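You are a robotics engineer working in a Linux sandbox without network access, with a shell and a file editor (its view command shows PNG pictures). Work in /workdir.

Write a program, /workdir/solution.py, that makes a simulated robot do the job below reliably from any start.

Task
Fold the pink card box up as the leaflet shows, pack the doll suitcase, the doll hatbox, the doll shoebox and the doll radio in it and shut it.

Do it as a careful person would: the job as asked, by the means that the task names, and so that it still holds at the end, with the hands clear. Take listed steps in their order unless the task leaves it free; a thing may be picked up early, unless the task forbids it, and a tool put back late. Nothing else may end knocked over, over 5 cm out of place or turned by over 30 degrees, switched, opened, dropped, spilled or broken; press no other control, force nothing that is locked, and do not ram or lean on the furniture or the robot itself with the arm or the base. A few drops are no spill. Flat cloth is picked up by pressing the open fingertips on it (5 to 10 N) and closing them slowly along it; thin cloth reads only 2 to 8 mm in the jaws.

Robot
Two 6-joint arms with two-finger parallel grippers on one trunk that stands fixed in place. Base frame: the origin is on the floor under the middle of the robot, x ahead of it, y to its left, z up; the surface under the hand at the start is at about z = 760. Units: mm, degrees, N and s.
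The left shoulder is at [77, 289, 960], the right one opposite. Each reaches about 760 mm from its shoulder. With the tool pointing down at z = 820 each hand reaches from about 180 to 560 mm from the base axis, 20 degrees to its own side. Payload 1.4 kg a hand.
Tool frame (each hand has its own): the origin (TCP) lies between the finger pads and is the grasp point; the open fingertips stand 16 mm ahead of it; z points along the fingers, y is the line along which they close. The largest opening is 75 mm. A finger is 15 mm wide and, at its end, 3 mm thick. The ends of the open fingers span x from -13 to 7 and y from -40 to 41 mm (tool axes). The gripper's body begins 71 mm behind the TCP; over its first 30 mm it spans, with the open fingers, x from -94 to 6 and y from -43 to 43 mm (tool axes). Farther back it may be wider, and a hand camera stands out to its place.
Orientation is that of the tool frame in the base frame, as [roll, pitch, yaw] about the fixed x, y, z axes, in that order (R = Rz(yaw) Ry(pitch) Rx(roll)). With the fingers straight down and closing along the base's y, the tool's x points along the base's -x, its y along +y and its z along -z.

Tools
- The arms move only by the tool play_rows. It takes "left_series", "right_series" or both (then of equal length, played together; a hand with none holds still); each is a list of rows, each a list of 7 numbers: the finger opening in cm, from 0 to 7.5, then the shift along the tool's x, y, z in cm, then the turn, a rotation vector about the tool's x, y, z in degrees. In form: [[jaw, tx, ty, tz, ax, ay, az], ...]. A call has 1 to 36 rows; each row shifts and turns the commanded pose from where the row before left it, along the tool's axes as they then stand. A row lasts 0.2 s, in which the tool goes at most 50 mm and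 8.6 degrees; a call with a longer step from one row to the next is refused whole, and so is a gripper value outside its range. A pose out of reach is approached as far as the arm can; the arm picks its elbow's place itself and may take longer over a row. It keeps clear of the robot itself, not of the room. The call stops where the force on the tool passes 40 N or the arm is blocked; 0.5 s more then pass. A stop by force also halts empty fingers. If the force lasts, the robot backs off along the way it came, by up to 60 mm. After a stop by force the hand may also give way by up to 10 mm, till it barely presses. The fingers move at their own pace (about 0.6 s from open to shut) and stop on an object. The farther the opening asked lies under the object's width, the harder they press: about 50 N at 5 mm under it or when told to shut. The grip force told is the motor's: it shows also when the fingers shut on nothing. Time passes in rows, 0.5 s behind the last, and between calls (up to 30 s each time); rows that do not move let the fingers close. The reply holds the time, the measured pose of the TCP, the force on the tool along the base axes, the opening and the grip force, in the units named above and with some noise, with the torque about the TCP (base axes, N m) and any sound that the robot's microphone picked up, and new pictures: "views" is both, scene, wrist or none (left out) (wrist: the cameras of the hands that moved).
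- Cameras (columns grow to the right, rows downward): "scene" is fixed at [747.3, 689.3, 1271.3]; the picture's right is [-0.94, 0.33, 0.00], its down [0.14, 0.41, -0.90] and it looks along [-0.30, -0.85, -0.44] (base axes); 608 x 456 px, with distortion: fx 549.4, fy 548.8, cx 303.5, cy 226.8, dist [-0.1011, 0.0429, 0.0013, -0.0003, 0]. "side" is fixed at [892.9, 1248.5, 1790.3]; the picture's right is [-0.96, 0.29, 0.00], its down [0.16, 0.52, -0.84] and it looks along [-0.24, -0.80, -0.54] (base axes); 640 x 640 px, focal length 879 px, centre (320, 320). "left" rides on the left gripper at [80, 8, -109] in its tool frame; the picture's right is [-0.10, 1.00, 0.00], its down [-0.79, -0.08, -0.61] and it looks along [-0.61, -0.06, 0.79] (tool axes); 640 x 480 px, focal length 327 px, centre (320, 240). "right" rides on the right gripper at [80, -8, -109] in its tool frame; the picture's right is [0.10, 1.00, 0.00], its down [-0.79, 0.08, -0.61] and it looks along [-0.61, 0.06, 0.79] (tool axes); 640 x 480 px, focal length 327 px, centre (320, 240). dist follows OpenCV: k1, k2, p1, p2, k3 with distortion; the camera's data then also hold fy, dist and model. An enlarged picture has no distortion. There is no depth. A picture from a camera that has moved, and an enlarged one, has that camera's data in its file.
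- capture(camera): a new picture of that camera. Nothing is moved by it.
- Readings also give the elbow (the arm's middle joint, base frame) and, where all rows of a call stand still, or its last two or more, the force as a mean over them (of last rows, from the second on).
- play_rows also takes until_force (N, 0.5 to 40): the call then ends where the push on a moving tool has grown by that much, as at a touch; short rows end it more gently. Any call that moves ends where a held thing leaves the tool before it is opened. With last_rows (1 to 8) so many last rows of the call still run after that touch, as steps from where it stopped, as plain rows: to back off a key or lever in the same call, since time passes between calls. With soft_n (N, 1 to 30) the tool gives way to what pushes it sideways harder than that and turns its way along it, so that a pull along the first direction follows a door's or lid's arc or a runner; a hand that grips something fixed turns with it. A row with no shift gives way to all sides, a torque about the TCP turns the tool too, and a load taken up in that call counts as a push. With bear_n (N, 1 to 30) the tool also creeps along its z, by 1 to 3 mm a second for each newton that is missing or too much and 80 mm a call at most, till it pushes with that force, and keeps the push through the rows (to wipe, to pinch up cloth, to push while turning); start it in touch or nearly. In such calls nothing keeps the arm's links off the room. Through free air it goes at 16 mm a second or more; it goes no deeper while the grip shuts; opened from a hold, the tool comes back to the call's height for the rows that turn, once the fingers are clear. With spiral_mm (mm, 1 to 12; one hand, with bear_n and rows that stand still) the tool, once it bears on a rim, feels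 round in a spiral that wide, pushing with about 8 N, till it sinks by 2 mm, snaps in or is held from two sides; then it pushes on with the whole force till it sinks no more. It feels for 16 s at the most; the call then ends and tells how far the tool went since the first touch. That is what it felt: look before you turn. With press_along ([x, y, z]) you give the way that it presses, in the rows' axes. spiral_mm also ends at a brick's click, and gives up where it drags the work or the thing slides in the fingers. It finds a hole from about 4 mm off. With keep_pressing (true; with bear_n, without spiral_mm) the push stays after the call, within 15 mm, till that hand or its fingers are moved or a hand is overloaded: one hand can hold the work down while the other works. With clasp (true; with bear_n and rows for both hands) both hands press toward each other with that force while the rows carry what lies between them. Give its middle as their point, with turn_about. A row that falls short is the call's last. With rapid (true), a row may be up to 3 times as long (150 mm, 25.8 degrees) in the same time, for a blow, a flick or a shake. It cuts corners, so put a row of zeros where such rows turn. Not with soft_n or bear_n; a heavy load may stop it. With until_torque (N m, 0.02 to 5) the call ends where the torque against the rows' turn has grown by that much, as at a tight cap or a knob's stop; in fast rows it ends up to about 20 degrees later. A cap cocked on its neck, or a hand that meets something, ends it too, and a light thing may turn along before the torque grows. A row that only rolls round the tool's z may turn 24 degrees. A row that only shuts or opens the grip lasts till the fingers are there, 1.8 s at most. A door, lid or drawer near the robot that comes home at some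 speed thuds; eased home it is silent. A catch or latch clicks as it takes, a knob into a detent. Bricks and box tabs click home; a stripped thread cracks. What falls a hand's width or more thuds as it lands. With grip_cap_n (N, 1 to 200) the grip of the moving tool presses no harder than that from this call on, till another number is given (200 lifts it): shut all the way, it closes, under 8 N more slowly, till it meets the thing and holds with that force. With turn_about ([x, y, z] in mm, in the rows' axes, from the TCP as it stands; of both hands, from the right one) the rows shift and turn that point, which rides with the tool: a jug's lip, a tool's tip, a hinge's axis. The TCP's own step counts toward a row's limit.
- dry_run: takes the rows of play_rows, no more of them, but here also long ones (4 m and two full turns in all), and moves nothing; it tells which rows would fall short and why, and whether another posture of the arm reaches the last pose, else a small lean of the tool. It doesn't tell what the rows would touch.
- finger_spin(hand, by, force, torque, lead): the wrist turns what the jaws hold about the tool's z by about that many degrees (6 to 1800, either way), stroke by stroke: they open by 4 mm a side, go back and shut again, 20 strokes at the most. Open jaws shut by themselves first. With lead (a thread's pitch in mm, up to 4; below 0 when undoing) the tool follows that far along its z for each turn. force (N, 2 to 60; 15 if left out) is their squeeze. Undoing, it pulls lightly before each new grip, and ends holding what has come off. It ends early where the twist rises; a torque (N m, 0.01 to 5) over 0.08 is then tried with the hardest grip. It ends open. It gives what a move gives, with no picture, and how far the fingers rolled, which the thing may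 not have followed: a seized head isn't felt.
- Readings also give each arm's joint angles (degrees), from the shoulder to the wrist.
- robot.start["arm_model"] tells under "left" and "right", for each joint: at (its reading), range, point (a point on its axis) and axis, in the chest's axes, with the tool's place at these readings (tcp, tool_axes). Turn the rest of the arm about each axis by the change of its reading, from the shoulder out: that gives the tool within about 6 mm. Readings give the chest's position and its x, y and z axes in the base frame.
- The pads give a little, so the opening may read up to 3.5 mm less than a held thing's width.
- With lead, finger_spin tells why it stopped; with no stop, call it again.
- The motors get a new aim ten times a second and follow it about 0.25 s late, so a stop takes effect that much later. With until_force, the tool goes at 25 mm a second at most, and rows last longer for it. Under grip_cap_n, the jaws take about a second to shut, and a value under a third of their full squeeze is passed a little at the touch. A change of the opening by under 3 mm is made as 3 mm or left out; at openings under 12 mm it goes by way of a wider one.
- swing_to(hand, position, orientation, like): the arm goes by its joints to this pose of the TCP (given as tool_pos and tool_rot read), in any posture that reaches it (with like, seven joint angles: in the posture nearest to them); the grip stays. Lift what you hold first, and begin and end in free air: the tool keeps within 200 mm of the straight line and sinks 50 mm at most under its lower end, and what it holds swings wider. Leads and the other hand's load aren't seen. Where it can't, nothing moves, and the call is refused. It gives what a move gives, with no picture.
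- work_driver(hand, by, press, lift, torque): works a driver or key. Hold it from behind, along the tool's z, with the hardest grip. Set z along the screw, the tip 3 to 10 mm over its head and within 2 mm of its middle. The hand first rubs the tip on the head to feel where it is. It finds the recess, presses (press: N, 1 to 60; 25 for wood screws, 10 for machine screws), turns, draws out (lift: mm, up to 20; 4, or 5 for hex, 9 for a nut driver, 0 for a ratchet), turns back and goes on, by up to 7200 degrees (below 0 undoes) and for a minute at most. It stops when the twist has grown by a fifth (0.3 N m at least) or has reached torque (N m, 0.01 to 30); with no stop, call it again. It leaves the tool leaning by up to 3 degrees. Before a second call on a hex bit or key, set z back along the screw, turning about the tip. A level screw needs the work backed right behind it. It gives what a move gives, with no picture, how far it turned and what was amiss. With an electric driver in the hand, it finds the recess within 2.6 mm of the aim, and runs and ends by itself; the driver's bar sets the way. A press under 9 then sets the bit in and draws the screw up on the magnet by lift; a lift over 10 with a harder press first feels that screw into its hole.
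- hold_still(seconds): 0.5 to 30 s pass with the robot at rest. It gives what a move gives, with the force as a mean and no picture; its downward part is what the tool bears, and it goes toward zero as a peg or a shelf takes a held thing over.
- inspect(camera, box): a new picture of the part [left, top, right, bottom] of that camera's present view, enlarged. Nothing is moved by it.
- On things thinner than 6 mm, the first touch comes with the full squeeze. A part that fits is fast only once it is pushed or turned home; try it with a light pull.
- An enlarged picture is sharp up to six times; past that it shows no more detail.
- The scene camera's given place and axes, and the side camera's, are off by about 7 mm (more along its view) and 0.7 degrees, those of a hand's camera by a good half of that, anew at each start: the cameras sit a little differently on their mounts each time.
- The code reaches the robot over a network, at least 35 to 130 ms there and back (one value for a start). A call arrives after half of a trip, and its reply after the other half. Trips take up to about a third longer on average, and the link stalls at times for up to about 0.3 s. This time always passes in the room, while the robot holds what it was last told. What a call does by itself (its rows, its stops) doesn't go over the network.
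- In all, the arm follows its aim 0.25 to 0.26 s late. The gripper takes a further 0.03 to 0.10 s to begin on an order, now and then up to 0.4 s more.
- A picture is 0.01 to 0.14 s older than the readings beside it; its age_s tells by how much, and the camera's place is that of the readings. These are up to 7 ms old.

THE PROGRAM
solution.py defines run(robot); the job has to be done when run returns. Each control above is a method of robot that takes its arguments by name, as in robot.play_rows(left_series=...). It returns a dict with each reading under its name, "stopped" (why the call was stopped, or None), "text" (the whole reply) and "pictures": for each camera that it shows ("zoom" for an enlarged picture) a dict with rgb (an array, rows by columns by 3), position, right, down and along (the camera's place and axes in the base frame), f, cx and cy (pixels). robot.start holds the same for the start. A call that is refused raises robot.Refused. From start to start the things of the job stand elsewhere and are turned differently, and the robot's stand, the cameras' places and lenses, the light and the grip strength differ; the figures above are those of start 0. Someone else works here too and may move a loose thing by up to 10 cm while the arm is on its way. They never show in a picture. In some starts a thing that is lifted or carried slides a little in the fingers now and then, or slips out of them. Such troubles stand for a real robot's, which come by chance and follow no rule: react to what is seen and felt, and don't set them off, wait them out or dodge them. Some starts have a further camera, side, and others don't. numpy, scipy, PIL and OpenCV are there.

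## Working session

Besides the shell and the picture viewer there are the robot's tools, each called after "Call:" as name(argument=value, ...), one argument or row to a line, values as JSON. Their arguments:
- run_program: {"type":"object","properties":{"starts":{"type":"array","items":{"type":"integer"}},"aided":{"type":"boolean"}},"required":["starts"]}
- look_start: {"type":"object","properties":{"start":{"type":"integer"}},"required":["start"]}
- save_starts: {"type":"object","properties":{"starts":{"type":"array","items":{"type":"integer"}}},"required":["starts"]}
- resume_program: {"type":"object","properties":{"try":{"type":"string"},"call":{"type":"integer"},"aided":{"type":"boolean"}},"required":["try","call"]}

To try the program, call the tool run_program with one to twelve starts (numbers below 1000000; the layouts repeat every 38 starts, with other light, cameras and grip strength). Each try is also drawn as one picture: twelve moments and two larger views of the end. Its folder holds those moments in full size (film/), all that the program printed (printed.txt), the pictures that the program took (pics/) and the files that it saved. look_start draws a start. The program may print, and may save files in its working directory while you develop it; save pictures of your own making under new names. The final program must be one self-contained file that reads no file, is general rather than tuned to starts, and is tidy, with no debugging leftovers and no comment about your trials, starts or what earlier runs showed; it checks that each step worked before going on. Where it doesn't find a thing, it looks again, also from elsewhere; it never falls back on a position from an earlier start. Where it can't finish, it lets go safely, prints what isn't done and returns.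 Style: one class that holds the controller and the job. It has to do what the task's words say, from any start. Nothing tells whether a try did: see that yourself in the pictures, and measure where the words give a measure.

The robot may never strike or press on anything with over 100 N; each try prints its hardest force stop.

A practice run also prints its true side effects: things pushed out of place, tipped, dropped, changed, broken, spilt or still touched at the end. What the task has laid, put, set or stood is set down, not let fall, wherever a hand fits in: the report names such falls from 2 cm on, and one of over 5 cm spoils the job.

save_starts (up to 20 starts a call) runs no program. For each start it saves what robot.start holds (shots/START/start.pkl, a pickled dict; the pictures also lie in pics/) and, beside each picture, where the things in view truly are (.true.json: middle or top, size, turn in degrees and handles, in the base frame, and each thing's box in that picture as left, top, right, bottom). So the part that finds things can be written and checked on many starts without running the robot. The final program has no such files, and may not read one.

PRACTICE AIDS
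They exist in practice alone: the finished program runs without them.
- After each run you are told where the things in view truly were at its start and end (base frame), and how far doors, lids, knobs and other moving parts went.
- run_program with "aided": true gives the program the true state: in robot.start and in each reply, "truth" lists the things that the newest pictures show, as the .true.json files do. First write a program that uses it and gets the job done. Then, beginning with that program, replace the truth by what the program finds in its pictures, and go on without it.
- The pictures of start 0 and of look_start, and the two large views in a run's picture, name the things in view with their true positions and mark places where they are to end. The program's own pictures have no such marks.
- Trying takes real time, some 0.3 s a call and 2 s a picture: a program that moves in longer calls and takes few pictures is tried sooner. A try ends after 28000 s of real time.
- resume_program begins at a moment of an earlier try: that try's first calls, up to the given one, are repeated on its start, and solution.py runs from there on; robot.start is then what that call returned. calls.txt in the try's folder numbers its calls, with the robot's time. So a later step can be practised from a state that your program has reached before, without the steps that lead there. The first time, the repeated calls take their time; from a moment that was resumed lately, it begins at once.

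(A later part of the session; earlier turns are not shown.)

```bash
cd /workdir/src; sed -n 1,450p c_job.py
```

```text
    # ------------------------------------------------------------ choosing poses

    def options(self, hand, move, count):
        """The best of a move's variants that this hand can do: their numbers, joint readings and merits."""
        q, room = self.joints(hand, move.places, move.axes)
        room = room.min(1)
        merit = move.merit + .3 * np.minimum(room, 18)
        order = np.argsort(self.random.normal(size=len(room)) * (1 + count / 50) - merit)
        order, found = order[room[order] > 5], np.zeros(0, int)
        for first in range(0, min(len(order), 1500), 4 * count):
            keep = order[first:first + 4 * count]
            for k, (jaw, shape) in enumerate(zip(move.jaws, move.shapes)):
                if len(keep):
                    gaps = self.gaps(hand, q[keep, k], jaw, shape, skip=('arm', *move.skip))
                    slack = np.min([gap for name, gap in gaps.items() if name not in move.touch], 0)
                    merit[keep] = np.minimum(merit[keep], move.merit[keep] + .3 * np.minimum(room[keep], 18) + .5 * (slack - 8))
                    keep = keep[(slack > 1.5) & (np.min(list(gaps.values()), 0) > -3)]
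            found = np.r_[found, keep]
            if len(found) >= count:
                break
        found = found[np.argsort(-merit[found])][:count]
        return found, q[found], merit[found]

    def pins(self, region):
        """A move in which the shut fingers come down between two corners, on flat card or on the front wall's top."""
        axes, merit = self.prods(Y, -8, 25, 9000)[::3] if region == RIM else (self.leans(50, 2500), 0)
        spots = np.c_[self.random.uniform(*region, (len(axes), 2)), np.full(len(axes), 51. if region == RIM else 3.)]
        tips = foremost(axes, -Z) + np.outer(-2 * np.sign(axes[:, 2, 1]), Y)
        under = [name for name in NAMES if panel_gap(self.shape(), name, spots).min() < 5 and (region == RIM or abs(self.angle(name)) < 20)]
        merit = merit - .1 * acos(-axes[:, 2, 2]) * (region != RIM) - .02 * np.linalg.norm(spots[:, :2] - np.mean(region, 0), axis=1)
        return SimpleNamespace(places=(spots - apply(axes, tips))[:, None] + [30 * Z, 0 * Z], axes=axes[:, None].repeat(2, 1),
                               merit=merit, jaws=[0, 0], touch=('table', *under), skip=(), spot=spots, tip=tips)

    def holds(self, move):
        """Ways to hold the box down during a move."""
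        shapes = [self.shape(), *move.shapes[::-max(1, len(move.shapes) // 5)]]
        keys, ways = np.minimum(range(len(shapes)), 1), [self.pins(move.region)]
        if self.hold and np.array_equal(np.clip(self.hold.spot[:2], *move.region), self.hold.spot[:2]):
            ways.insert(0, varied(self.hold, merit=np.array([6.]), places=self.hold.places[None], axes=self.hold.axes[None], kept=True))
        return [varied(way, places=way.places[:, keys], axes=way.axes[:, keys], shapes=shapes, jaws=0 * keys) for way in ways]

    def card_clear(self, poses, move):
        """For each pose of the box, whether the card that a move raises stays clear of the things around."""
        points, now = np.array([card_points(shape) for shape in move.shapes[::-2]]), card_points(self.shape())
        points = points[points[..., 2] > now[:, 2] + 12][::3]
        return (self.field[cells(in_room(poses, points))] > 0).all(1)

    def choose(self, moves, busy=None):
        """The best hand and variant among some moves, its joint readings, and the other hand's hold if one is needed.
        A busy hand stays where it is."""
        choices, pools, best = [], {}, (-np.inf,)
        for move in moves:
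            move.axes = np.broadcast_to(move.axes, move.places.shape + (3,))
            for hand in sorted(set(getattr(move, 'hands', SIDE)) - {busy}) * int(self.card_clear(self.x[None, BOX], move)[0]):
                choices += [(merit, hand, move, number, q) for number, q, merit in zip(*self.options(hand, move, 24))]
        for merit, hand, move, number, q in sorted(choices, key=lambda choice: -choice[0]):
            if not hasattr(move, 'region'):
                if not busy or self.apart(hand, q, max(move.jaws), self.reading(busy), 0).min() > 5:
                    return hand, variant(move, number), q, None
                continue
            other = OTHER[hand]
            if (other, id(move)) not in pools:
                ways = [way for way in self.holds(move) if getattr(way, 'hand', other) == other]
                pools[other, id(move)] = [(way, *self.options(other, way, 200 // len(ways))) for way in ways]
            for way, held, held_q, held_merit in pools[other, id(move)]:
                both = merit + held_merit + 4
                if hasattr(move, 'out'):
                    both -= .06 * abs(np.cross(np.reshape(way.spot, (-1, 3))[held] - move.places[number, 1], move.out)[:, 2])
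                alone, rest = both.copy(), np.nonzero(both > best[0] + 1)[0]
                for k in (0, *range(len(q) - 1, 0, -2)):
                    if len(rest):
                        apart = self.apart(hand, q[k], move.jaws[k], held_q[rest, min(k, 1)], 0)
                        both[rest] = np.minimum(both[rest], alone[rest] - 4 + .2 * apart)
                        rest = rest[(apart > 5) & (both[rest] > best[0])]
                if len(rest):
                    hold = self.hold if hasattr(way, 'kept') else varied(variant(way, held[rest[both[rest].argmax()]]), hand=other)
                    best = both[rest].max(), hand, variant(move, number), q, hold
        if len(best) == 1:
            raise OutOfReach('no pose of the arms reaches the place')
        return best[1:]

    def arrange(self, moves, busy=None):
        """Chooses a hand and a variant among some moves, holds the box with the other hand if the move asks for
        that, and brings the hand to the move's first pose."""
        hand, move, q, hold = self.choose(moves, busy)
        ends = {hand: (q[0], move.jaws[0])}
        if hold is None or hold is not self.hold:
            self.unpin()
            if hold:
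                ends[hold.hand] = self.joints(hold.hand, hold.places[0], hold.axes[0])[0], hold.jaws[0]
            elif not busy and self.apart(hand, q, 75, self.reading(OTHER[hand]), 75).min() < 25:
                ends[OTHER[hand]] = PARK, self.jaw[OTHER[hand]]
        self.bring(ends)
        if not busy:
            self.confirm()
        if hold:
            self.pin(hold, move.press)
        return hand, move

    def confirm(self):
        pose = self.x[BOX]
        self.look()
        if (abs(self.x[BOX] - pose) > [9, 9, 4]).any():
            raise Moved('the box has moved')

    def bring(self, ends, margin=10):
        """Takes the hands to their joint readings and openings, one after the other, parking one if it is in the way."""
        orders = [[(hand, *ends[hand]) for hand in order] for order in permutations(ends)]
        parked = {hand: (hand, PARK, self.jaw[hand]) for hand in ends}
        orders += [[parked[order[-1][0]], *order] for order in orders] + \
                  [[parked[step[0]] for step in order] + order for order in orders if len(order) > 1]
        for tries, order in product((0, 60, 400), orders):
            state, ways = {hand: (self.reading(hand), self.opening(hand)) for hand in SIDE}, []
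            for hand, end, jaw in order:
                ways.append(self.way_between(hand, state[hand][0], end, max(jaw, state[hand][1]), margin, state[OTHER[hand]], tries))
                state[hand] = end, jaw
                if ways[-1] is None:
                    break
            else:
                for (hand, _, jaw), way in zip(order, ways):
                    self.travel(hand, way, jaw)
                return
        raise Trouble('the arms find no free way')

    def pin(self, hold, press):
        """Presses the box on the table with a force."""
        hand, place, tip = hold.hand, hold.places[1], hold.tip
        if not self.hold:
            self.follow(hand, [place + 8 * Z, place - Z, place - Z, place - Z], hold.axes[1], forces=[0 * Z, -2 * Z, press * Z * .6, press], tip=tip, step=6)
        if np.linalg.norm(self.force[hand] - press) > 1:
            self.follow(hand, self.tool(hand, self.goal[hand])[0], forces=press, tip=tip)
        self.hold = hold

    def unpin(self):
        hold, self.hold = self.hold, None
        if hold:
            place = self.tool(hold.hand, self.goal[hold.hand])[0]
            self.follow(hold.hand, [place, place + 33 * Z], tip=hold.tip, step=9)

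    def stay(self, hand):
        """Takes the pose that a hand has got to as its goal, and gives its place."""
        self.goal[hand] = self.reading(hand)
        return self.tool(hand)[0]

    # ------------------------------------------------------------ folding

    def upright(self, across, lean, pitch=35, count=1500):
        """Tool axes whose fingers close along a level direction and lean toward it, and the finger on that side."""
        side = self.random.choice([-1., 1.], count)
        y = np.outer(side, across)
        pitches = self.random.uniform(-pitch, pitch, count)
        axes = about(np.cross(Z, across), self.random.uniform(*lean, count)) @ about(across, pitches) @ \
            np.stack([np.cross(y, -Z), y, 0 * y - Z], -1)
        return axes, side, -.1 * abs(pitches)

    def edge_stroke(self, name, length, along, top, region, press):
        """A move in which the outer finger's pad leads a panel's free edge from the table up and over."""
        _, point, axis, *_ = PANELS[name]
        out, angles = np.cross(Z, axis), np.r_[0, 0, np.linspace(np.clip(self.angle(name), 8, 60), 78, 6), 90, 103, 120, 135, 150, 176]
        angles = np.r_[angles[angles < top - 4], top]
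        axes, side, merit = self.upright(out, (4, 8))
        jaws = np.interp(angles, [45, 90], [60, 30])
        tips = foremost(axes, -Z)[:, None] + np.multiply.outer(np.outer(side, jaws / 2), Y)
        shift = self.random.uniform(*along, len(axes))
        radial, normal = (np.outer(f(angles), out) + np.outer(g(angles), Z) for f, g in ((cos, sin), (sin, lambda a: -cos(a))))
        path = point + 1.5 * normal + radial * np.where(angles < 82, length, length - 11)[:, None] \
            - np.outer(np.where(angles < 82, np.minimum(length * sin(angles), 7 + angles / 10), 0), Z + .1 * out)
        path[:2] += [5 * out + 30 * Z, 5 * out]
        return SimpleNamespace(places=path + np.outer(shift, abs(axis))[:, None] - apply(axes[:, None], tips), axes=axes[:, None],
                               jaws=jaws, tips=tips, shapes=[self.shape()] * 2 + [self.shape(**{name: a}) for a in angles[2:]],
                               merit=merit - .03 * abs(shift - np.mean(along)), touch=('table', PANELS[name][0], 'base'),
                               skip=[other for other in NAMES if name in carriers(other)], angles=angles[2:], out=out, length=length,
                               name=name, region=region, press=TORQUE / length * out - 27 * Z, squash=press)

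    def break_crease(self, hand, move, force):
        """Lifts a panel that lies flat by the friction of a fingertip on its edge, so that it stays ajar."""
        out, tip, length, angle = move.out, move.tips[0], move.length, 0
        self.follow(hand, move.places[1] - 1.5 * Z, move.axes[1], tip=tip)
        self.follow(hand, self.stay(hand), forces=-force * out - 2 * Z, tip=tip)
        start, hinge = self.stay(hand), self.point(hand, tip) - length * out
        for goal in range(12, 80, 9):
            ahead, along, normal = about(np.cross(out, Z), np.array([goal, angle + 4, angle + 94])) @ out
            self.follow(hand, start + length * (ahead - out), forces=TORQUE / length * min(angle / 14 + .5, 1) * normal - force * along, tip=tip, step=2)
            spoke = self.point(hand, tip) - hinge
            angle = atan2(spoke[2], spoke @ out)
            if angle > 34 or spoke @ along < length - 12:
                break
        self.follow(hand, [self.stay(hand) + 6 * Z, move.places[0] + 20 * Z + 4 * out], move.axes[1], tip=tip, step=6)

    def squash(self, hand, move):
        """Presses a panel that leans inward as far down as it goes, by force and not by way."""
        tip, axes = move.tips[-1], move.axes[-1]
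        for share in (.3, .5, .75, 1, 1, 1):
            spoke = self.point(hand, tip) - PANELS[move.name][1]
            angle = 90 + atan2(-spoke @ move.out, spoke[2])
            spot = self.point(hand, tip) + (move.length - 14 - np.hypot(spoke @ move.out, spoke[2])) * (cos(angle) * move.out + sin(angle) * Z)
            slant = min(angle + 20, 170)
            self.follow(hand, spot - axes @ tip, axes, forces=max(share * move.squash, 8) * (cos(slant) * Z - sin(slant) * move.out), tip=tip)
            if angle > 168:
                break

    def fold_flat(self, moves, tries):
        """Pushes a panel up from the table and over, and lets it come back."""
        hand, move = self.arrange(moves)
        force, tip = TORQUE / move.length, move.tips[6]
        if self.angle(move.name) < 3.5:
            self.break_crease(hand, move, (3 + .5 * tries) * force)
            self.look(**{move.name: 8})
            if self.angle(move.name) < 3.5:
                return
        self.pin(self.hold, -22 * Z)
        self.follow(hand, move.places[1] - Z, move.axes[1], tip=tip, step=6)
        inward = force * np.interp(move.angles, [15, 45, 80, 135], [2.1, 1.8, 1.1, 1])
        upward = force * np.interp(move.angles, [0, 15, 40, 90, 135], [0, .45, .4, 0, -1.3])
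        forces = np.outer(upward, Z) - np.outer(inward, move.out)
        if move.squash:
            self.follow(hand, move.places[2:11], jaws=move.jaws[2:11], forces=forces[:9], tip=tip, step=3)
            with suppress(Stopped):
                self.squash(hand, move)
        else:
            self.follow(hand, move.places[2:6], jaws=move.jaws[2:6], forces=forces[:4], tip=tip, step=3)
            self.lead(hand, move.places[6:], .7 * forces[4:], tip, move.jaws[6:])
        clear = move.places[8] + 30 * move.out
        self.follow(hand, [*move.places[:7:-1], clear, clear + 30 * Z], move.axes[1], tip=tip, step=7)
        self.look(**{move.name: 90 if move.squash else 55})

    def lead(self, hand, places, forces, tip, jaws=None, offset=0, along_force=False):
        """Leads the tool through places against a load that is only roughly known. Gives the offset that it took."""
        axes = self.tool(hand, self.goal[hand])[1]
        for k, (place, force) in enumerate(zip(places, forces)):
            for _ in range(3):
                self.follow(hand, place + offset, jaws=None if jaws is None else jaws[k], forces=force, tip=tip, step=3)
                miss = place + axes @ tip - self.point(hand, tip)
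                if along_force:
                    miss = unit(force) * (miss @ unit(force))
                self.trace('miss', miss)
                offset = offset + .8 * np.clip(miss, -10, 10)
                if np.linalg.norm(miss) < (3 if k == len(places) - 1 else 8):
                    break
        return offset

    def grip(self, name, spots, inward, slant, shapes, count=2500, opening=36, pivot=0, **more):
        """A move in which the fingers come over a panel's edge, take it by its faces and go with it through these shapes.
        The panel may do up to a share of its turning as a pivot between the pads."""
        k, side = NUMBER[name], self.random.choice([-1., 1.], count)
        slants, share = self.random.uniform(*slant, count), self.random.random(count)
        y, z = np.outer(side, Z), apply(about(Z, slants), inward)
        axes = np.stack([np.cross(y, z), y, z], -1)
        places = np.c_[spots[0] + np.outer(share, np.subtract(spots[1], spots[0])), np.full(count, 1.5)]
        shapes = [self.shape()] * 2 + shapes
        turns, shifts = np.array([s[0][k] for s in shapes]), np.array([s[1][k] for s in shapes])
        places = places[:, None] - np.eye(len(shapes))[0, :, None] * 45 * z[:, None]
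        slip = pivot * self.random.random(count)
        swings = turn(np.multiply.outer(-slip, turn_of(turns @ turns[0].T))) @ turns if pivot else turns
        return SimpleNamespace(**dict(
            places=apply(turns, places) + shifts, axes=swings @ axes[:, None], jaws=[opening] * 2 + [3] * (len(shapes) - 2),
            shapes=shapes, side=side, merit=-.06 * abs(slants - np.mean(slant)) - 2 * abs(share - .5) - 3 * slip, touch=(), skip=(name,)) | more)

    def take(self, hand, move, force=200):
        self.follow(hand, move.places[1], move.axes[1], step=7)
        return self.clamp(hand, 0, force)

    def let_go(self, hand, opening=36, way=45):
        place, axes = self.tool(hand, self.goal[hand])
        self.clamp(hand, opening)
        self.follow(hand, place - way * axes[:, 2], step=8)

    def tipping_moves(self, top):
        """Moves that tip the rest of the blank up by a side, while its front wall is held down."""
        shapes = [self.shape('front', front=a) for a in np.linspace(0, top, 5)[1:]]
        return [self.grip(name, [(s * 131, 15), (s * 131, 50)], -s * X, (-45, 45), shapes, region=((-22, -92), (22, -83)), press=-22 * Z)
                for name, s in (('sideL', -1), ('sideR', 1))]

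    def break_front(self, moves, _):
        """Bends the front wall's crease, so that the wall stays ajar."""
        hand, move = self.arrange(moves)
        self.take(hand, move)
        self.follow(hand, move.places[2:], move.axes[2:], forces=2.5 * move.axes[2:] @ move.axes[1].T @ Z, step=6)
        self.follow(hand, move.places[-2:0:-1], move.axes[-2:0:-1], step=8)
        self.let_go(hand)
        self.unpin()
        self.look(front=8)

    def touching(self, name, spots, shapes, axes, side=0):
        """Where a fingertip is when its finger just touches a panel's outer face, over these spots of the panel and
        in these shapes, and the points of the panel that it touches. Side names the finger, or is 0 for both."""
        balls, k = hand_balls(0), NUMBER[name]
        finger = balls[(balls[:, 3] == 0) & (balls[:, 2] > -46), :3] - TIP
        mine = np.outer(np.broadcast_to(side, len(axes)), finger[:, 1]) >= 0
        axes, tips, contacts = np.broadcast_to(axes, (len(axes), len(shapes), 3, 3)), [], []
        for i, ((x, y, gap), (turns, shifts)) in enumerate(zip(spots, shapes)):
            flat = finger @ np.swapaxes(axes[:, i], 1, 2) @ turns[k] + [x, y, 0]
            first = np.where((outside(name, flat) < 0) & mine, flat[..., 2], -99).argmax(1)
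            contacts.append(flat[np.arange(len(flat)), first])
            tips.append(turns[k] @ [x, y, 0] + shifts[k] - np.outer(contacts[-1][:, 2] + gap, turns[k][:, 2]))
        return np.stack(tips, 1), np.stack(contacts, 1)

    def ear_move(self, name):
        """A move that swings an ear in and pinches it on its side. Unless the other ear props the side, it is
        pushed near its foot, or the side would tip in and the ear's corner catch on the floor."""
        (sx, sy), wall, start = np.sign(PANELS[name][3][0]), PANELS[name][0], min(self.angle(name), 70)
        propped = max(self.angle(ear + name[-1]) for ear in ('ear', 'rear') if ear != name[:-1]) > 70
        angles = np.r_[start, start, [a for a in (-20, 5, 30, 55, 80, 105, 130, 155, 180) if a > start + 5]]
        heights = np.interp(angles, [80, 130], [28 if propped else 18, 33])
        spots = np.c_[sx * (96.5 + heights), sy * np.interp(angles, [55, 130], [114, 104]), np.r_[12, 12, 0 * angles[3:], -6]]
        shapes = [self.shape(**{name: a, wall: np.interp(a, [30, 105], [88, 92])}) for a in angles]
        axes, side, merit = self.upright(-sx * X, (0, 0), 45, 2000)
        twist = self.random.uniform(-1, 1, (len(axes), 3)) * [20, 25, 50] * self.random.random((len(axes), 1))
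        axes = turn(twist[:, None] * np.interp(angles, [30, 105], [1, 0])[:, None]) @ axes[:, None]
        tips, contacts = self.touching(name, spots, shapes, axes, side)
        high, far = (abs(contacts[..., :2]) - [96.5, 68.3]).T
        tipping = (high / np.maximum(far, 1))[(angles > 0) & (angles < 100)].mean(0)
        merit = .6 * merit - (4 if propped else 20) * tipping - .02 * np.linalg.norm(twist, axis=1)
        jaws = np.clip(98 - sx * tips[..., 0] + np.interp(angles, [30, 55, 80, 180], [-50, -20, 12, -4]), 0, 75)
        places = tips - apply(axes, finger_tip(side[:, None], jaws))
        places[:, 0] += (68 - heights[0]) * Z
        forces = 2 * np.c_[-sx * cos(angles), -sy * sin(angles), 0 * angles] * (angles < 170)[:, None]
        return SimpleNamespace(places=places, axes=axes, openings=jaws, jaws=np.median(jaws, 0), shapes=shapes, merit=merit,
                               touch=(wall,), skip=(name,), forces=forces, name=name, propped=propped,
                               region=((-70, -100), (70, 110)), press=-16 * Z)

    def fold_ear(self, moves, _):
        """Folds an ear so far that it springs back to square."""
        hand, move = self.arrange(moves)
        self.follow(hand, move.places[1], move.axes[1], move.openings[1], step=9)
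        self.follow(hand, move.places[2:], move.axes[2:], move.openings[2:], move.forces[2:], step=6)
        place = move.places[-1] * [0, 1, 1] + np.sign(move.places[-1, 0]) * (89 if move.propped else 96) * X
        self.follow(hand, [place, place + 36 * Z], jaws=12, step=6)
        self.look(**{move.name: 90})

    def steer(self, hand, move, keys):
        """Follows some of a move's poses one by one, and learns how much of its forces the card really takes."""
        forces, share = move.forces, 1
        for k in keys:
            self.follow(hand, move.places[k], move.axes[k], move.jaws[k], share * forces[k], step=5)
            (place, axes), (goal, goal_axes) = self.tool(hand), self.tool(hand, self.goal[hand])
            aside, aside_axes = self.tool(hand, self.goal[hand] + self.push(hand, self.goal[hand], forces[k]))
            ahead, given = (forces[k] @ (p + a @ TIP - goal - goal_axes @ TIP) for p, a in ((place, axes), (aside, aside_axes)))
            share = np.clip(share - .8 * ahead / given, .5, 1.7)
            self.trace('share', share)

    def roll_move(self):
        """A move in which one fingertip stands the front wall up and rolls its top and the inner wall over the
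        ears, while the other finger comes down outside the front wall."""
        axes, side, merit = self.upright(-Y, (-3, 3), 30)
        start = min(self.angle('front') + .5 * (self.angle('top') + self.angle('inner')), 50)
        keys = []
        for a in np.linspace(start, 88, 6):
            keys.append((-75.5 - 101.4 * cos(a), max(101.4 * sin(a) - np.interp(a, [40, 88], [13, 22]), 2), 0, 12,
                         a, 0, 0, np.interp(a, [15, 45], [5.5, 2]), np.interp(a, [15, 45, 88], [1.5, .6, 0])))
        for a, room, lean in ((25, -20, 14), (45, 0, 16), (65, 15, 18), (85, 18, 20), (105, 12, 20), (118, 2, 14)):
            top = min(a - 12, 90)
            y = -71 + 6.9 * sin(top) + 28 * sin(a) - (3.5 if a < 90 else 1.5) * cos(a)
            keys.append((y, 49.5 + 6.9 * cos(top) + 28 * cos(a) + 1.5 * sin(a), max(y + 73 + room, 0) / cos(lean), lean,
                         90, top, a - top, 5 * max(cos(a), 0), -np.interp(a, [85, 118], [5.5, 8]) * sin(a)))
        y, z, *rest = keys[0]
        keys = np.array([(y - 6, z + 35, *rest), (y - 6, z, *rest), *keys, (-39, 22, 34, 4, 90, 90, 48, 2, -8),
                         (-39, 5, 34, 0, 90, 90, 56, 2, -7), (-39, 75, 34, 0, 90, 90, 90, 0, 0)])
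        axes = about(X, keys[:, 3]) @ axes[:, None]
        tips = foremost(axes[:, -1], -Z)[:, None] - np.multiply.outer(np.outer(side, keys[:, 2] / 2), Y)
        shift = self.random.uniform(-45, 45, len(axes))
        places = np.c_[0 * keys[:, 0], keys[:, :2]] + np.outer(shift, X)[:, None] - apply(axes, tips)
        return SimpleNamespace(places=places, axes=axes, jaws=keys[:, 2], merit=merit - .05 * abs(shift), touch=('table',),
                               shapes=[self.shape(front=a, top=b, inner=c) for a, b, c in keys[:, 4:7]], skip=('front', 'top', 'inner'),
                               forces=np.c_[0 * keys[:, 0], keys[:, 7:]], seat=places[:, -1] - [0, 11.5, 75], region=((-70, 5), (70, 60)), press=-22 * Z)

    def roll_front(self, moves, _):
        """Rolls the front wall over the ears and seats its tabs."""
        hand, move = self.arrange(moves)
        self.follow(hand, move.places[1], move.axes[1], step=7)
        self.follow(hand, move.places[2:8], move.axes[2:8], move.jaws[2:8], move.forces[2:8], step=6)
        self.steer(hand, move, range(8, 13))
        self.follow(hand, move.places[13:16], move.axes[13:16], move.jaws[13:16], move.forces[13:16])
        self.seat_tabs(hand, move.seat)

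    def seat_tabs(self, hand, seat):
        """Pinches the inner wall against the front wall, draws it down with a light grip and presses on its top.
        At the seat the fingertips would stand on the table between the two."""
        self.follow(hand, seat + [0, 8, 14])
        self.clamp(hand, 0)
        self.clamp(hand, 0, 12)
        with suppress(Stopped):
            self.follow(hand, [self.stay(hand)] * 3, forces=np.outer([-8, -16, -23], Z))
        self.follow(hand, self.stay(hand))
        self.clamp(hand, 28)
        self.follow(hand, seat + [[0, 2, 16], [0, 0, 70]], step=6)
        self.clamp(hand, 4)
        for force in (6, 12, 18):
            if self.clicks < 2:
                self.follow(hand, seat + [0, .5, 52], forces=-force * Z)
        self.follow(hand, [self.stay(hand), seat + 80 * Z], step=6)
        self.look(front=90, **dict(top=90, inner=90) if self.clicks > 1 else dict(top=70, inner=105))

    def tab_move(self):
        """A move in which the fingers come down on both sides of the rolled front wall."""
        axes, _, merit = self.upright(-Y, (-3, 3), 30)
        shift = self.random.uniform(-40, 40, len(axes))
        seats = np.outer(shift, X) - 67.5 * Y - apply(axes, foremost(axes, -Z))
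        return SimpleNamespace(places=seats[:, None] + [[0, 8, 80], [0, 8, 6]], axes=axes[:, None], jaws=[36, 36], shapes=[self.shape()] * 2,
                               seat=seats, merit=merit - .05 * abs(shift), touch=('base',), skip=('front', 'top', 'inner', 'earL', 'earR'))

    def press_tabs(self, moves, _):
        hand, move = self.arrange(moves)
        self.seat_tabs(hand, move.seat)

    def prods(self, direction, least, best, count=4000):
        """Tool axes in which the shut fingers' tip goes ahead in a level direction, with the tip, the lean of the
        fingers' leading face and a merit."""
        axes, balls = self.leans(58, count), hand_balls(0)
        tips = foremost(axes, unit(direction - .5 * Z))
        above = (balls[(balls[:, 3] == 0) & (balls[:, 2] < -10), :3] - tips[:, None]) @ np.swapaxes(axes, 1, 2)
        lean = atan2(-above @ direction, above[..., 2]).min(1)
        good = (lean > least) & (above[..., 2].min(1) > 0)
        return axes[good], tips[good], lean[good], -.08 * abs(lean[good] - best) - .06 * acos(-axes[good, 2, 2])

    def back_moves(self, top=88):
        """Moves that lift the lid by a wing."""
        shapes = [self.shape(back=a, lid=6) for a in np.linspace(self.angle('back'), top, 7)[1:]]
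        return [self.grip(name, [(s * 117, 168), (s * 117, 205)], -s * X, (-50, 50), shapes, pivot=1, region=MIDDLE, press=-16 * Z)
                for name, s in (('wingL', -1), ('wingR', 1))]

    def break_back(self, moves, _):
        """Lifts the lid and lets it come back, so that it stays ajar."""
        hand, move = self.arrange(moves)
        self.take(hand, move, 12)
        self.follow(hand, move.places[2:], move.axes[2:], forces=[1.7 * turns[NUMBER['lid']][:, 2] for turns, _ in move.shapes[2:]], step=7)
        self.follow(hand, move.places[-2:3:-1], move.axes[-2:3:-1], step=8)
        self.let_go(hand)
        self.look(back=28, lid=2)

    def on_panel(self, name, y, gap=0., **creases):
        """A point over the middle of a panel's outer face, after changes of the creases."""
        turns, shifts = self.shape(**creases)
        return turns[NUMBER[name]] @ [0, y, -gap] + shifts[NUMBER[name]]

    def lid_move(self):
        """A move in which the shut fingertips go under the lid's end and lead it over, nearly shut."""
        axes, tips, lean, merit = self.prods(-Y, 5, 25, 9000)
        backs = np.linspace(self.angle('back'), 88, 5)
        back, lid, inward = np.array([(backs[0], self.angle('lid'), 22)] * 3 + [(a, max(self.angle('lid'), 10), 24) for a in backs[1:]] +
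                                     [(90, 27, 32), (90, 40, 45), (90, 52, 58), (90, 62, 70)], float).T
        total = back + lid
        along, normal = np.c_[0 * back, cos(total), sin(total)], np.c_[0 * back, -sin(total), cos(total)]
        corner = 71.5 * Y + 1.5 * Z + 48 * np.c_[0 * back, cos(back), sin(back)] + 135.5 * along - 3.5 * normal
        corner[:2] += [(30 + 40 * max(cos(total[0] + self.angle('flap')), 0)) * Y + 15 * Z, 20 * Y]
        slope = np.minimum(lean[:, None], 90 - total)
        shift = self.random.uniform(-25, 25, len(axes))
        places = corner - inward[:, None] * np.stack([0 * slope, sin(slope), cos(slope)], -1) + (np.outer(shift, X) - apply(axes, tips))[:, None]
        return SimpleNamespace(places=places, axes=axes[:, None], tip=tips, jaws=0 * back, merit=merit - .04 * abs(shift),
```

```bash
cd /workdir/src; sed -n 450,891p c_job.py
```

```text
        return SimpleNamespace(places=places, axes=axes[:, None], tip=tips, jaws=0 * back, merit=merit - .04 * abs(shift),
                               shapes=[self.shape(back=a, lid=b) for a, b in zip(back, lid)], touch=('lid', 'flap'), skip=(),
                               region=RIM, press=3 * Y - 13 * Z, forces=normal * (TORQUE / (135 - inward))[:, None])

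    def tuck_move(self):
        """A move in which the upright fingers' face carries the flap's edge over the front wall."""
        axes, tips, lean, merit = (part[:2500] for part in self.prods(Y, 3, 10, 20000))
        rest = self.angle('flap')
        lid, flap = np.array([(62, rest)] * 3 + [(62, (2 * rest + 100) / 3), (63, (rest + 200) / 3), (65, 101)]).T
        shapes = [self.shape(back=89, lid=a, flap=b) for a, b in zip(lid, flap)]
        edges = np.array([self.on_panel('flap', 293.5, back=89, lid=a, flap=b) for a, b in zip(lid, flap)])
        edges[:2] += [-26 * Y + 15 * Z, -12 * Y]
        shift = self.random.uniform(-30, 30, len(axes))
        places = edges + (np.outer(shift, X) + 12 * (np.outer(np.tan(np.radians(lean)), Y) - Z) - apply(axes, tips))[:, None]
        turns = np.array([turns[NUMBER['flap']] for turns, _ in shapes])
        forces = .8 * TORQUE / 40 * ((flap - rest) / (104 - rest))[:, None] * turns[:, :, 2] - 1.5 * turns[:, :, 1]
        return SimpleNamespace(places=places, axes=axes[:, None], tip=tips, jaws=0 * lid, shapes=shapes, forces=forces, lids=lid,
                               merit=merit - .04 * abs(shift) - .5 * np.maximum(lean - 16, 0), touch=('top', 'inner'), skip=('flap',))

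    def shut_lid(self, moves, _):
        """One hand brings the lid over and presses on it. The other, which held the box until then, bends the
        flap in, so that it goes down behind the front wall. There it springs against the wall and holds the lid."""
        def on_lid(lid):
            return move.places[-1] + self.on_panel('lid', 185, back=90, lid=lid) - self.on_panel('lid', 185, back=90, lid=62)

        def pressing(lid, force):
            """The force on the lid that holds it against its crease and against a force on the flap's edge."""
            normal = self.shape(back=90, lid=lid)[0][NUMBER['lid']][:, 2]
            push = normal * (.9 * TORQUE + 110 * force[2] + 15 * force[1]) / 65
            return push - max(force[1] + push[1], 0) * Y

        hand, move = self.arrange(moves)
        self.follow(hand, move.places[1], move.axes[1], tip=move.tip, step=8)
        self.follow(hand, move.places[2:], forces=move.forces[2:], tip=move.tip, step=6)
        self.x[CREASES], hold, self.hold = self.angles(back=90, lid=62), self.hold, None
        self.follow(hold.hand, hold.places[1] + [0 * Z, 8 * Z - 4 * Y, 25 * Z - 50 * Y], tip=hold.tip, step=7)
        other, tuck = self.arrange([self.tuck_move()], busy=hand)
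        self.look(back=90, lid=62)
        self.follow(other, tuck.places[1], tip=tuck.tip, step=6)
        offset = 0
        for place, force, lid in list(zip(tuck.places, tuck.forces, tuck.lids))[2:]:
            self.follow(other, place + offset, forces=force, tip=tuck.tip)
            self.follow(hand, on_lid(lid), forces=pressing(lid, force), tip=move.tip)
            offset = self.lead(other, [place], [force], tuck.tip, offset=offset)
        force = force + 1.5 * Z
        self.follow(other, place + offset - 2 * Z, forces=force, tip=tuck.tip)
        lower = self.lead(hand, [on_lid(72), on_lid(80)], [pressing(72, force), pressing(80, force)], move.tip, along_force=True)
        self.follow(other, [self.stay(other) + 8 * Z - 6 * Y, place + 30 * Z - 30 * Y], tip=tuck.tip, step=6)
        self.lead(hand, [on_lid(91)], [pressing(91, 2 * Z)], move.tip, offset=lower / 2, along_force=True)
        self.follow(hand, [self.stay(hand), on_lid(90) + 50 * Z], tip=move.tip, step=6)
        self.look(back=90, lid=90, flap=90)

    # ------------------------------------------------------------ packing

    def item_frame(self, name):
        """An item's axes and the middle of its foot, in the box frame."""
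        (axes, origin), pose = self.box_frame(), self.items[name]
        return about(Z, pose[2] - self.x[2]), (np.r_[pose[:2], TABLE + pose[3]] - origin) @ axes

    def put(self, name, foot, yaw):
        """Takes it that an item stands at a pose of the box frame."""
        self.items[name] = np.r_[in_room(self.x[None, BOX], foot[None])[0, 0, :2], yaw + self.x[2], foot[2]]

    def packed(self, name):
        axes, foot = self.item_frame(name)
        points = (item_outline(name) @ axes.T + foot)[:, :2]
        return abs(np.clip(points, *STOWAGE) - points).max() < 5

    def picks(self, name, steepest, count=4000):
        """Moves in which a hand takes an item from where it lies. Their grips are tool poses in the item's frame, once
        the fingers have turned it square."""
        (axes, foot), size, moves = self.item_frame(name), ITEMS[name][0], []
        for yaw, width, length in ((0, size[1], size[0]), (90, size[0], size[1])):
            yaws = self.random.uniform(0, 360, count) if name == 'hatbox' else yaw + self.random.choice([0., 180.], count)
            pitches = self.random.uniform(-steepest, steepest, count)
            rolls, skews = (self.random.uniform(-most, most, count) * self.random.random(count) for most in (11, max(steepest - 45, 0)))
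            tools = about(Z, yaws) @ about(Y, pitches) @ about(X, rolls) @ DOWN
            heights = 3.5 + abs(sin(rolls)) * (width / 2 + 12) - apply(tools, foremost(tools, -Z))[:, 2]
            grips, turns = apply(tools, [1, 0, -9]) * [1, 1, 0] + np.outer(heights, Z), axes @ about(Z, skews)
            places = apply(turns[:, None], np.stack([grips + 35 * (Z - tools[..., 2]), grips], 1)) + foot
            moves.append(SimpleNamespace(
                places=places, axes=(turns @ tools)[:, None].repeat(2, 1), jaws=[min(width + 26, 75)] * 2, shapes=[self.shape()] * 2,
                merit=-.08 * abs(pitches) - .2 * abs(rolls) - .15 * abs(skews) - max(width - 50, 0) / 3, touch=(), skip=(name, 'low things'),
                grip=grips, tool=tools, skew=skews, width=width))
        return moves

    def lays(self, name, steepest, feet, yaws, merit, count=1500, **more):
        """Moves that set an item down at one of some poses of the box frame, in a grip that can take it up."""
        moves = []
        for pick, hand in product(self.picks(name, steepest), SIDE):
            numbers, _, merits = self.options(hand, pick, 60)
            if len(numbers) and len(feet):
                which, pose = self.random.integers(len(numbers), size=count), self.random.integers(len(feet), size=count)
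                grips, tools, turns = pick.grip[numbers[which]], pick.tool[numbers[which]], about(Z, yaws[pose])
                places = (apply(turns, grips) + feet[pose])[:, None] + [68 * Z, 0 * Z]
                moves.append(varied(pick, places=places, axes=(turns @ tools)[:, None], jaws=[pick.width + 12] * 2, hands=[hand],
                                    merit=merits[which] + merit[pose], grip=grips, tool=tools, skew=pick.skew[numbers[which]],
                                    foot=feet[pose], yaw=yaws[pose], wide=pick.jaws[0], item=name, **more))
        return moves

    def fetch_moves(self, name, count=3000):
        """Moves that bring an item from afar to a bare place on the table, where it can be taken from above."""
        axes, origin = self.box_frame()
        bare = (self.table > 35) & (self.room_gaps(GROUND + 25 * Z) > 12)
        places, far = GROUND[bare], AFAR[bare]
        feet = (places - origin) @ axes
        room = np.linalg.norm(feet[:, None, :2] - card_points(self.shape())[::4, :2], axis=2).min(1)
        keep = self.random.choice(np.nonzero(room > 60)[0], count)
        merit = .1 * np.minimum(room, 90) - .04 * np.maximum(far - 520, 0) + .1 * np.minimum(self.table[cells(places[:, :2])], 60)
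        return self.lays(name, 78, feet[keep], self.random.uniform(0, 360, count), merit[keep], anywhere=True)

    def pack_moves(self, name, count=6000):
        """Moves that set an item down in a free corner of the box."""
        feet = np.c_[self.random.uniform(*STOWAGE + [[15], [-15]], (count, 2)), np.full(count, 3.5)]
        yaws = 90 * self.random.integers(4, size=count) + self.random.normal(0, 12 if name != 'hatbox' else 45, count)
        points = item_outline(name) @ about(Z, -yaws) + feet[:, None]
        walls = np.minimum(points[..., :2] - STOWAGE[0], STOWAGE[1] - points[..., :2]).min(1)
        others = [self.item_gap(other, in_room(self.x[None, BOX], points)[0]).min(1) for other in self.items if other != name]
        others = np.min(others, 0)
        good = (walls.min(1) > 0) & (others > 7)
        merit = .3 * np.minimum(others, 14) - .2 * abs(walls - 5).sum(1)
        return self.lays(name, 45, feet[good], yaws[good], merit[good]) or self.fetch_moves(name)

    def spot(self, name, hand):
        """Looks for an item near where it should be, and then everywhere."""
        views = [self.view(self.shoot(hand))]
        if not any(self.fit_item(name, views, self.items[name], reach) for reach in (45, 130)):
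            self.seek(name)
            raise Moved(f'the {name} was not in its place')

    def seek(self, name):
        pictures = []
        for count in (2, 4, 6):
            pictures += self.survey(count)
            if self.find_items([name], pictures):
                return
        raise GivenUp(f"the {name} isn't to be seen")

    def carry(self, moves, _):
        """Takes an item up and sets it down elsewhere."""
        hand, move, q, _ = self.choose(moves)
        name, pose = move.item, self.items[move.item]

        def pick():
            axes, foot = self.item_frame(name)
            axes = axes @ about(Z, move.skew)
            return np.array([move.grip + 35 * (Z - move.tool[:, 2]), move.grip]) @ axes.T + foot, axes @ move.tool

        def holding():
            return abs(self.opening(hand) - move.width) < 9

        def set_down(places, axes):
            self.follow(hand, places, axes, step=6)
            self.clamp(hand, move.jaws[1])
            self.follow(hand, places[0], step=8)

        self.unpin()
        places, axes = pick()
        self.bring({hand: (self.joints(hand, places[0], axes)[0], move.wide), OTHER[hand]: (PARK, 75)})
        for _ in range(2):
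            self.spot(name, hand)
            if (abs(self.items[name] - pose)[:3] > [20, 20, 15]).any():
                raise Moved(f'the {name} has moved')
            places, axes = pick()
            self.follow(hand, places[0], axes, step=6)
        self.follow(hand, places[1], step=6)
        self.lead(hand, places[1:], [0 * Z], TIP)
        self.clamp(hand, 0, 14)
        if not holding():
            set_down(places, axes)
            self.spot(name, hand)
            raise Trouble(f'the fingers missed the {name}')
        try:
            self.follow(hand, [places[1] + 20 * Z, places[0]], step=7)
            self.bring({hand: (q[0], 0)}, margin=20)
            self.confirm()
            set_down(move.places, move.axes)
        except Trouble:
            if holding():
                places, axes = pick()
                self.bring({hand: (self.joints(hand, places[0], axes)[0], 0)}, margin=20)
                set_down(places, axes)
            else:
                self.fallen.add(name)
                self.withdraw()
                self.seek(name)
            raise
        self.fallen.discard(name)
        self.put(name, move.foot, move.yaw)
        self.spot(name, hand)

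    # ------------------------------------------------------------ making room

    def wall_grips(self, shapes):
        """Moves in which a hand takes the box by a wall that stands, and goes with it through these shapes."""
        walls = [('sideL', [(-128, -35), (-128, 35)], X, ()), ('sideR', [(128, -35), (128, 35)], -X, ()),
                 ('front', [(-60, -106), (60, -106)], Y, ('top', 'inner', 'earL', 'earR'))]
        return [self.grip(name, spots, inward, (-65, 65), shapes, skip=(name, *more))
                for name, spots, inward, more in walls if self.angle(name) > 70]

    def within_reach(self, poses, moves, count=90):
        """For each hand and pose of the box, roughly how many variants of these moves it can do."""
        found = {hand: np.zeros(len(poses)) for hand in SIDE}
        for move in moves:
            keep, axes = self.random.permutation(len(move.merit))[:8 * count], np.broadcast_to(move.axes, move.places.shape + (3,))
            keys = np.unique(np.linspace(1, len(move.jaws) - 1, 4).round().astype(int))
            for k in keys:
                balls = hand_balls(round(move.jaws[k]))
                centres = move.places[keep, k, None] + balls[:, :3] @ np.swapaxes(axes[keep, k], 1, 2)
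                gaps = self.card_gaps(centres, balls[:, 3] + LOOSE[:len(balls)], move.shapes[k], move.skip)
                keep = keep[np.min([gap + 4.5 * (name in move.touch) for name, gap in gaps.items()], 0) > 1.5]
            places, axes = move.places[keep[:count]], axes[keep[:count]]
            for hand in getattr(move, 'hands', SIDE):
                pose, number = np.indices((len(poses), len(places))).reshape(2, -1)
                for k in keys:
                    turns = about(Z, poses[:, 2])[pose]
                    place, tool = apply(turns, places[number, k]) + np.c_[poses[pose, :2], 0 * pose + TABLE], turns @ axes[number, k]
                    good = inverse(hand, place, tool)[1] > 9
                    for *centre, radius in BULK:
                        good[good] = self.field[cells(place[good] + tool[good] @ centre)] > radius
                    pose, number = pose[good], number[good]
                found[hand] += np.bincount(pose, np.exp(.25 * move.merit[keep[number]]), len(poses))
        return found

    def chances(self, poses, moves):
        """For each pose of the box, a rough chance that the arms can do one of these moves."""
        def chance(count):
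            return count / (count + 1.5)

        if not moves or hasattr(moves[0], 'anywhere'):
            return np.ones(len(poses))
        moving = self.within_reach(poses, moves)
        if not hasattr(moves[0], 'region'):
            return chance(moving['left'] + moving['right'])
        holding = self.within_reach(poses, self.holds(moves[0]), 50)
        return np.max([chance(moving[hand]) * chance(holding[OTHER[hand]]) for hand in SIDE], 0) * self.card_clear(poses, moves[0])

    def tilt(self):
        """With its front wall up, the box is slid on its front edge, so that the lid clears low things."""
        return 7 * (self.angle('front') > 70)

    def ways(self):
        """A lattice of poses of the box, what it costs to slide it to each, and each one's room."""
        points, lifted = card_points(self.shape()), card_points(tilted(self.shape(), self.tilt()))
        middle = (points.max(0) + points.min(0)) / 2 * [1, 1, 0]
        steps = np.stack(np.meshgrid(np.arange(-16, 17) * 18., np.arange(-16, 17) * 18., np.arange(36) * 10., indexing='ij'), -1)
        poses = (self.x[BOX] + steps).reshape(-1, 3)
        poses[:, :2] += (about(Z, self.x[2]) @ middle - about(Z, poses[:, 2]) @ middle)[:, :2]
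        origin = np.ravel_multi_index((16, 16, 0), steps.shape[:3])
        room, near = np.full(len(poses), -1.), np.arange(len(poses))
        hits = (self.room_gaps(in_room(self.x[None, BOX], lifted)) == 0).sum()
        for every in (23, 5, 1):
            near = near[(self.field[cells(in_room(poses[near], lifted[::every]))] == 0).sum(1) <= hits]
        gaps = self.room_gaps(in_room(poses[near], lifted))
        near, gaps = near[(gaps == 0).sum(1) <= hits], gaps[(gaps == 0).sum(1) <= hits]
        feet = in_room(poses[near], np.c_[PANELS['base'][3] * .8, np.zeros(4)])
        room[near] = np.minimum(gaps.min(1) - (gaps == 0).sum(1), self.table[cells(feet[..., :2])].min(1))
        grips = sum(self.within_reach(poses[near], self.wall_grips([]), 40).values())
        toll = np.full(len(poses), np.inf)
        toll[near] = (np.maximum(22 - room[near], 0) / 5) ** 3 + 12 / (grips + .01)
        toll, cost = toll.reshape(steps.shape[:3]), np.full(steps.shape[:3], np.inf)
        cost.flat[origin], strides = 0, np.linalg.norm(np.indices((3, 3, 3)) - 1, axis=0)
        for _ in range(45):
            cost = np.minimum(cost, ndimage.grey_erosion(cost, structure=-strides, mode='wrap') + toll)
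        return poses, cost

    def make_room(self, groups):
        """Slides the box to a pose in which a step of the first group can be done, and as many later steps as may be."""
        self.unpin()
        poses, cost = self.ways()
        near = np.nonzero((cost.ravel() < 900) & (cost.ravel() > 0))[0]
        points = in_room(poses[near], card_points(self.shape()))
        room = np.minimum(self.room_gaps(points).min(1), self.table[cells(points[..., :2])].min(1) + 15)
        merit, chance, job = np.minimum(room, 30) / 15 - cost.flat[near] / 60, np.minimum(room / 8, 1), self.supposing()
        for group in groups:
            keep = np.argsort(-merit - 6 * chance)[:1200]
            near, merit, chance = near[keep], merit[keep], chance[keep]
            if chance.max(initial=0) < .05:
                break
            for rank, row in enumerate(-np.sort([-job.chances(poses[near], step.moves(job)) for step in group], 0)):
                chance = chance * row
                merit = merit + chance + (np.log(chance + 1e-9) if group is groups[0] and rank == 0 else 0)
            job = job.supposing(**{name: angle for step in group for name, angle in step.after.items()})
        best = 0, None
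        for _ in range(min(10, len(near))):
            node = near[merit.argmax()]
            best = max(best, (self.supposing(poses[node]).steps_in_reach(groups), node), key=lambda pair: pair[0])
            if best[0] >= min(sum(map(len, groups)), (chance > .3).sum() * 99 + len(groups[0])):
                break
            merit -= 3 * np.exp(-(((poses[near] - poses[node]) / [40, 40, 15]) ** 2).sum(1))
        if not best[0]:
            raise Trouble('the box has no place where the arms reach it')
        self.slide(poses[self.way_back(cost, best[1])])

    def steps_in_reach(self, groups):
        """How many steps can be done in a row where the box stands."""
        job, count = self, 0
        for group in groups:
            able = [job.can(step) for step in group]
            count += sum(able)
            if not all(able):
                break
            job = job.supposing(**{name: angle for step in group for name, angle in step.after.items()})
        return count

    def can(self, step):
        try:
            return bool(self.choose(step.moves(self)))
        except OutOfReach:
            return False

    @staticmethod
    def way_back(cost, node):
        """The lattice's poses on the cheapest way to one of them."""
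        way, moves = [node], np.indices((3, 3, 3)).reshape(3, -1) - 1
        while cost.flat[way[0]] > 0:
            around = np.ravel_multi_index(np.array(np.unravel_index(way[0], cost.shape))[:, None] + moves, cost.shape, mode='wrap')
            way.insert(0, around[np.where(around == way[0], np.inf, cost.flat[around] + np.linalg.norm(moves, axis=0)).argmin()])
        return way[1:]

    def shift_box(self, pose):
        """Takes it that the box has come to a pose, with the items in it."""
        frames = {name: self.item_frame(name) for name in self.items if self.packed(name)}
        self.x[BOX] = pose
        for name, (axes, foot) in frames.items():
            self.put(name, foot, atan2(axes[1, 0], axes[0, 0]))

    def slide(self, poses):
        """Slides the box through poses on the table, as far as one grip goes at a time."""
        while len(poses):
            (axes, origin), frames = self.box_frame(), self.shape()
            steps = [(np.eye(3), 0 * Z)] + [(axes.T @ new, (place - origin) @ axes) for new, place in map(self.box_frame, poses)]

            def grips(count):
                shapes = [(step, tilted(frames, self.tilt())) for step in steps[:count + 1]] + [(steps[count], frames)]
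                return self.wall_grips([(swing @ turns, shifts @ swing.T + shift) for (swing, shift), (turns, shifts) in shapes])

            reached = [np.cumprod(self.joints(hand, move.places[:500], move.axes[:500])[1] > 9, 1).sum(1) - 3
                       for move in grips(len(poses)) for hand in SIDE]
            for count in range(np.clip(np.sort(np.ravel(reached))[-15], 1, len(poses)), 0, -1):
                try:
                    hand, move = self.arrange(grips(count))
                    break
                except OutOfReach:
                    continue
            else:
                raise Trouble('no hand can slide the box on')
            self.take(hand, move)
            self.follow(hand, move.places[2:], move.axes[2:], step=8)
            self.shift_box(poses[count - 1])
            poses = poses[count:]
            self.let_go(hand)
            self.doubt(BOX, [8, 8, 3])
            self.look()

    # ------------------------------------------------------------ the job

    def steps(self):
        """The job, in groups of steps. The steps of a group may be taken in any order."""
        def fold(name, least, rest, moves, action, **more):
            def done():
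                step.passed = self.angle(name) >= (.75 * least if step.passed else least)
                return step.passed

            step = SimpleNamespace(**dict(name=name, done=done, after={name: rest}, moves=moves, action=action, tries=0, passed=False) | more)
            return step

        def side(name):
            return fold(name, 82, 90, lambda job: [job.edge_stroke(name, 48.1, (-40, 40), 176, MIDDLE, 32)], self.fold_flat)

        def ear(name):
            return fold(name, 78, 90, lambda job: [job.ear_move(name)], self.fold_ear)

        def wing(name, left, right):
            return fold(name, 86, 92, lambda job: [job.edge_stroke(name, 40, (182, 220), 176, ((left, 150), (right, 225)), 9)],
                        self.fold_flat)

        def pack(name):
            return SimpleNamespace(name=name, done=lambda: self.packed(name) and name not in self.fallen, after={},
                                   moves=lambda job: job.pack_moves(name), action=self.carry, tries=0)

        front = fold('front', 4, 8, lambda job: job.tipping_moves(42 + 8 * front.tries), self.break_front)
        roll = fold('inner', 75, 90, lambda job: [job.roll_move()], self.roll_front, after=dict(front=90, top=90, inner=90))
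        tabs = fold('tabs', 0, 0, lambda job: [job.tab_move()], self.press_tabs, after={}, done=lambda: self.clicks > 1)
        flap = fold('flap', 42, 55, lambda job: [job.edge_stroke('flap', 40.3, (-40, 40), 108 + 8 * flap.tries, ((-45, 125), (45, 190)), 0)],
                    self.fold_flat)
        back = fold('back', 14, 28, lambda job: job.back_moves(), self.break_back)
        lid = fold('lid', 84, 90, lambda job: [job.lid_move()], self.shut_lid)
        return [[side('sideL'), side('sideR')], [ear('rearL'), ear('rearR'), ear('earL'), ear('earR')], [front], [roll], [tabs],
                [wing('wingL', -25, 70), wing('wingR', -70, 25), flap], [back], [pack(name) for name in ITEMS], [lid]]

    def advance(self, groups):
        """Takes a step of the first group, or moves the box so that one can be taken."""
        for step in 3 * sorted(groups[0], key=lambda step: step.tries):
            if step.tries == 4:
                raise GivenUp(f'the {step.name} did not come right')
            with suppress(OutOfReach):
                self.trace('STEP', step.name)
                step.action(step.moves(self), step.tries)
                step.tries += 1
                return
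        self.make_room(groups)

    def withdraw(self):
        """Lets go and lifts the hands off the work."""
        hold, self.hold = self.hold, None
        for hand in sorted(SIDE, key=lambda hand: bool(hold) and hand == hold.hand):
            if self.tool(hand)[0][2] < 90:
                with suppress(Stopped):
                    self.follow(hand, self.stay(hand))
                    place, axes = self.tool(hand)
                    if not hold or hand != hold.hand:
                        self.clamp(hand, min(self.opening(hand) + 18, 75))
                    self.follow(hand, [place + 12 * (Z - axes[:, 2]), place + 60 * Z - 25 * axes[:, 2]], step=7)

    def work(self):
        """Takes the steps until all are done. One that has come undone is taken again."""
        def to_do():
            return [left for group in groups if (left := [step for step in group if not step.done()])]

        groups, troubles = [], 0
        try:
            self.look_around()
            groups = self.steps()
            for _ in range(70):
                if not to_do() or troubles > 8:
                    break
                try:
                    self.advance(to_do())
                except Trouble as trouble:
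                    print(trouble)
                    troubles += not isinstance(trouble, Moved)
                    self.withdraw()
                    self.look()
        except (GivenUp, Trouble) as trouble:
            print(trouble)
            self.withdraw()
        with suppress(Trouble):
            self.unpin()
            self.bring({hand: (PARK, 75) for hand in SIDE})
        left = [step.name for group in to_do() for step in group] if groups else ['everything']
        print('not done: ' + ', '.join(left) if left else 'the box is folded, packed and shut')
```

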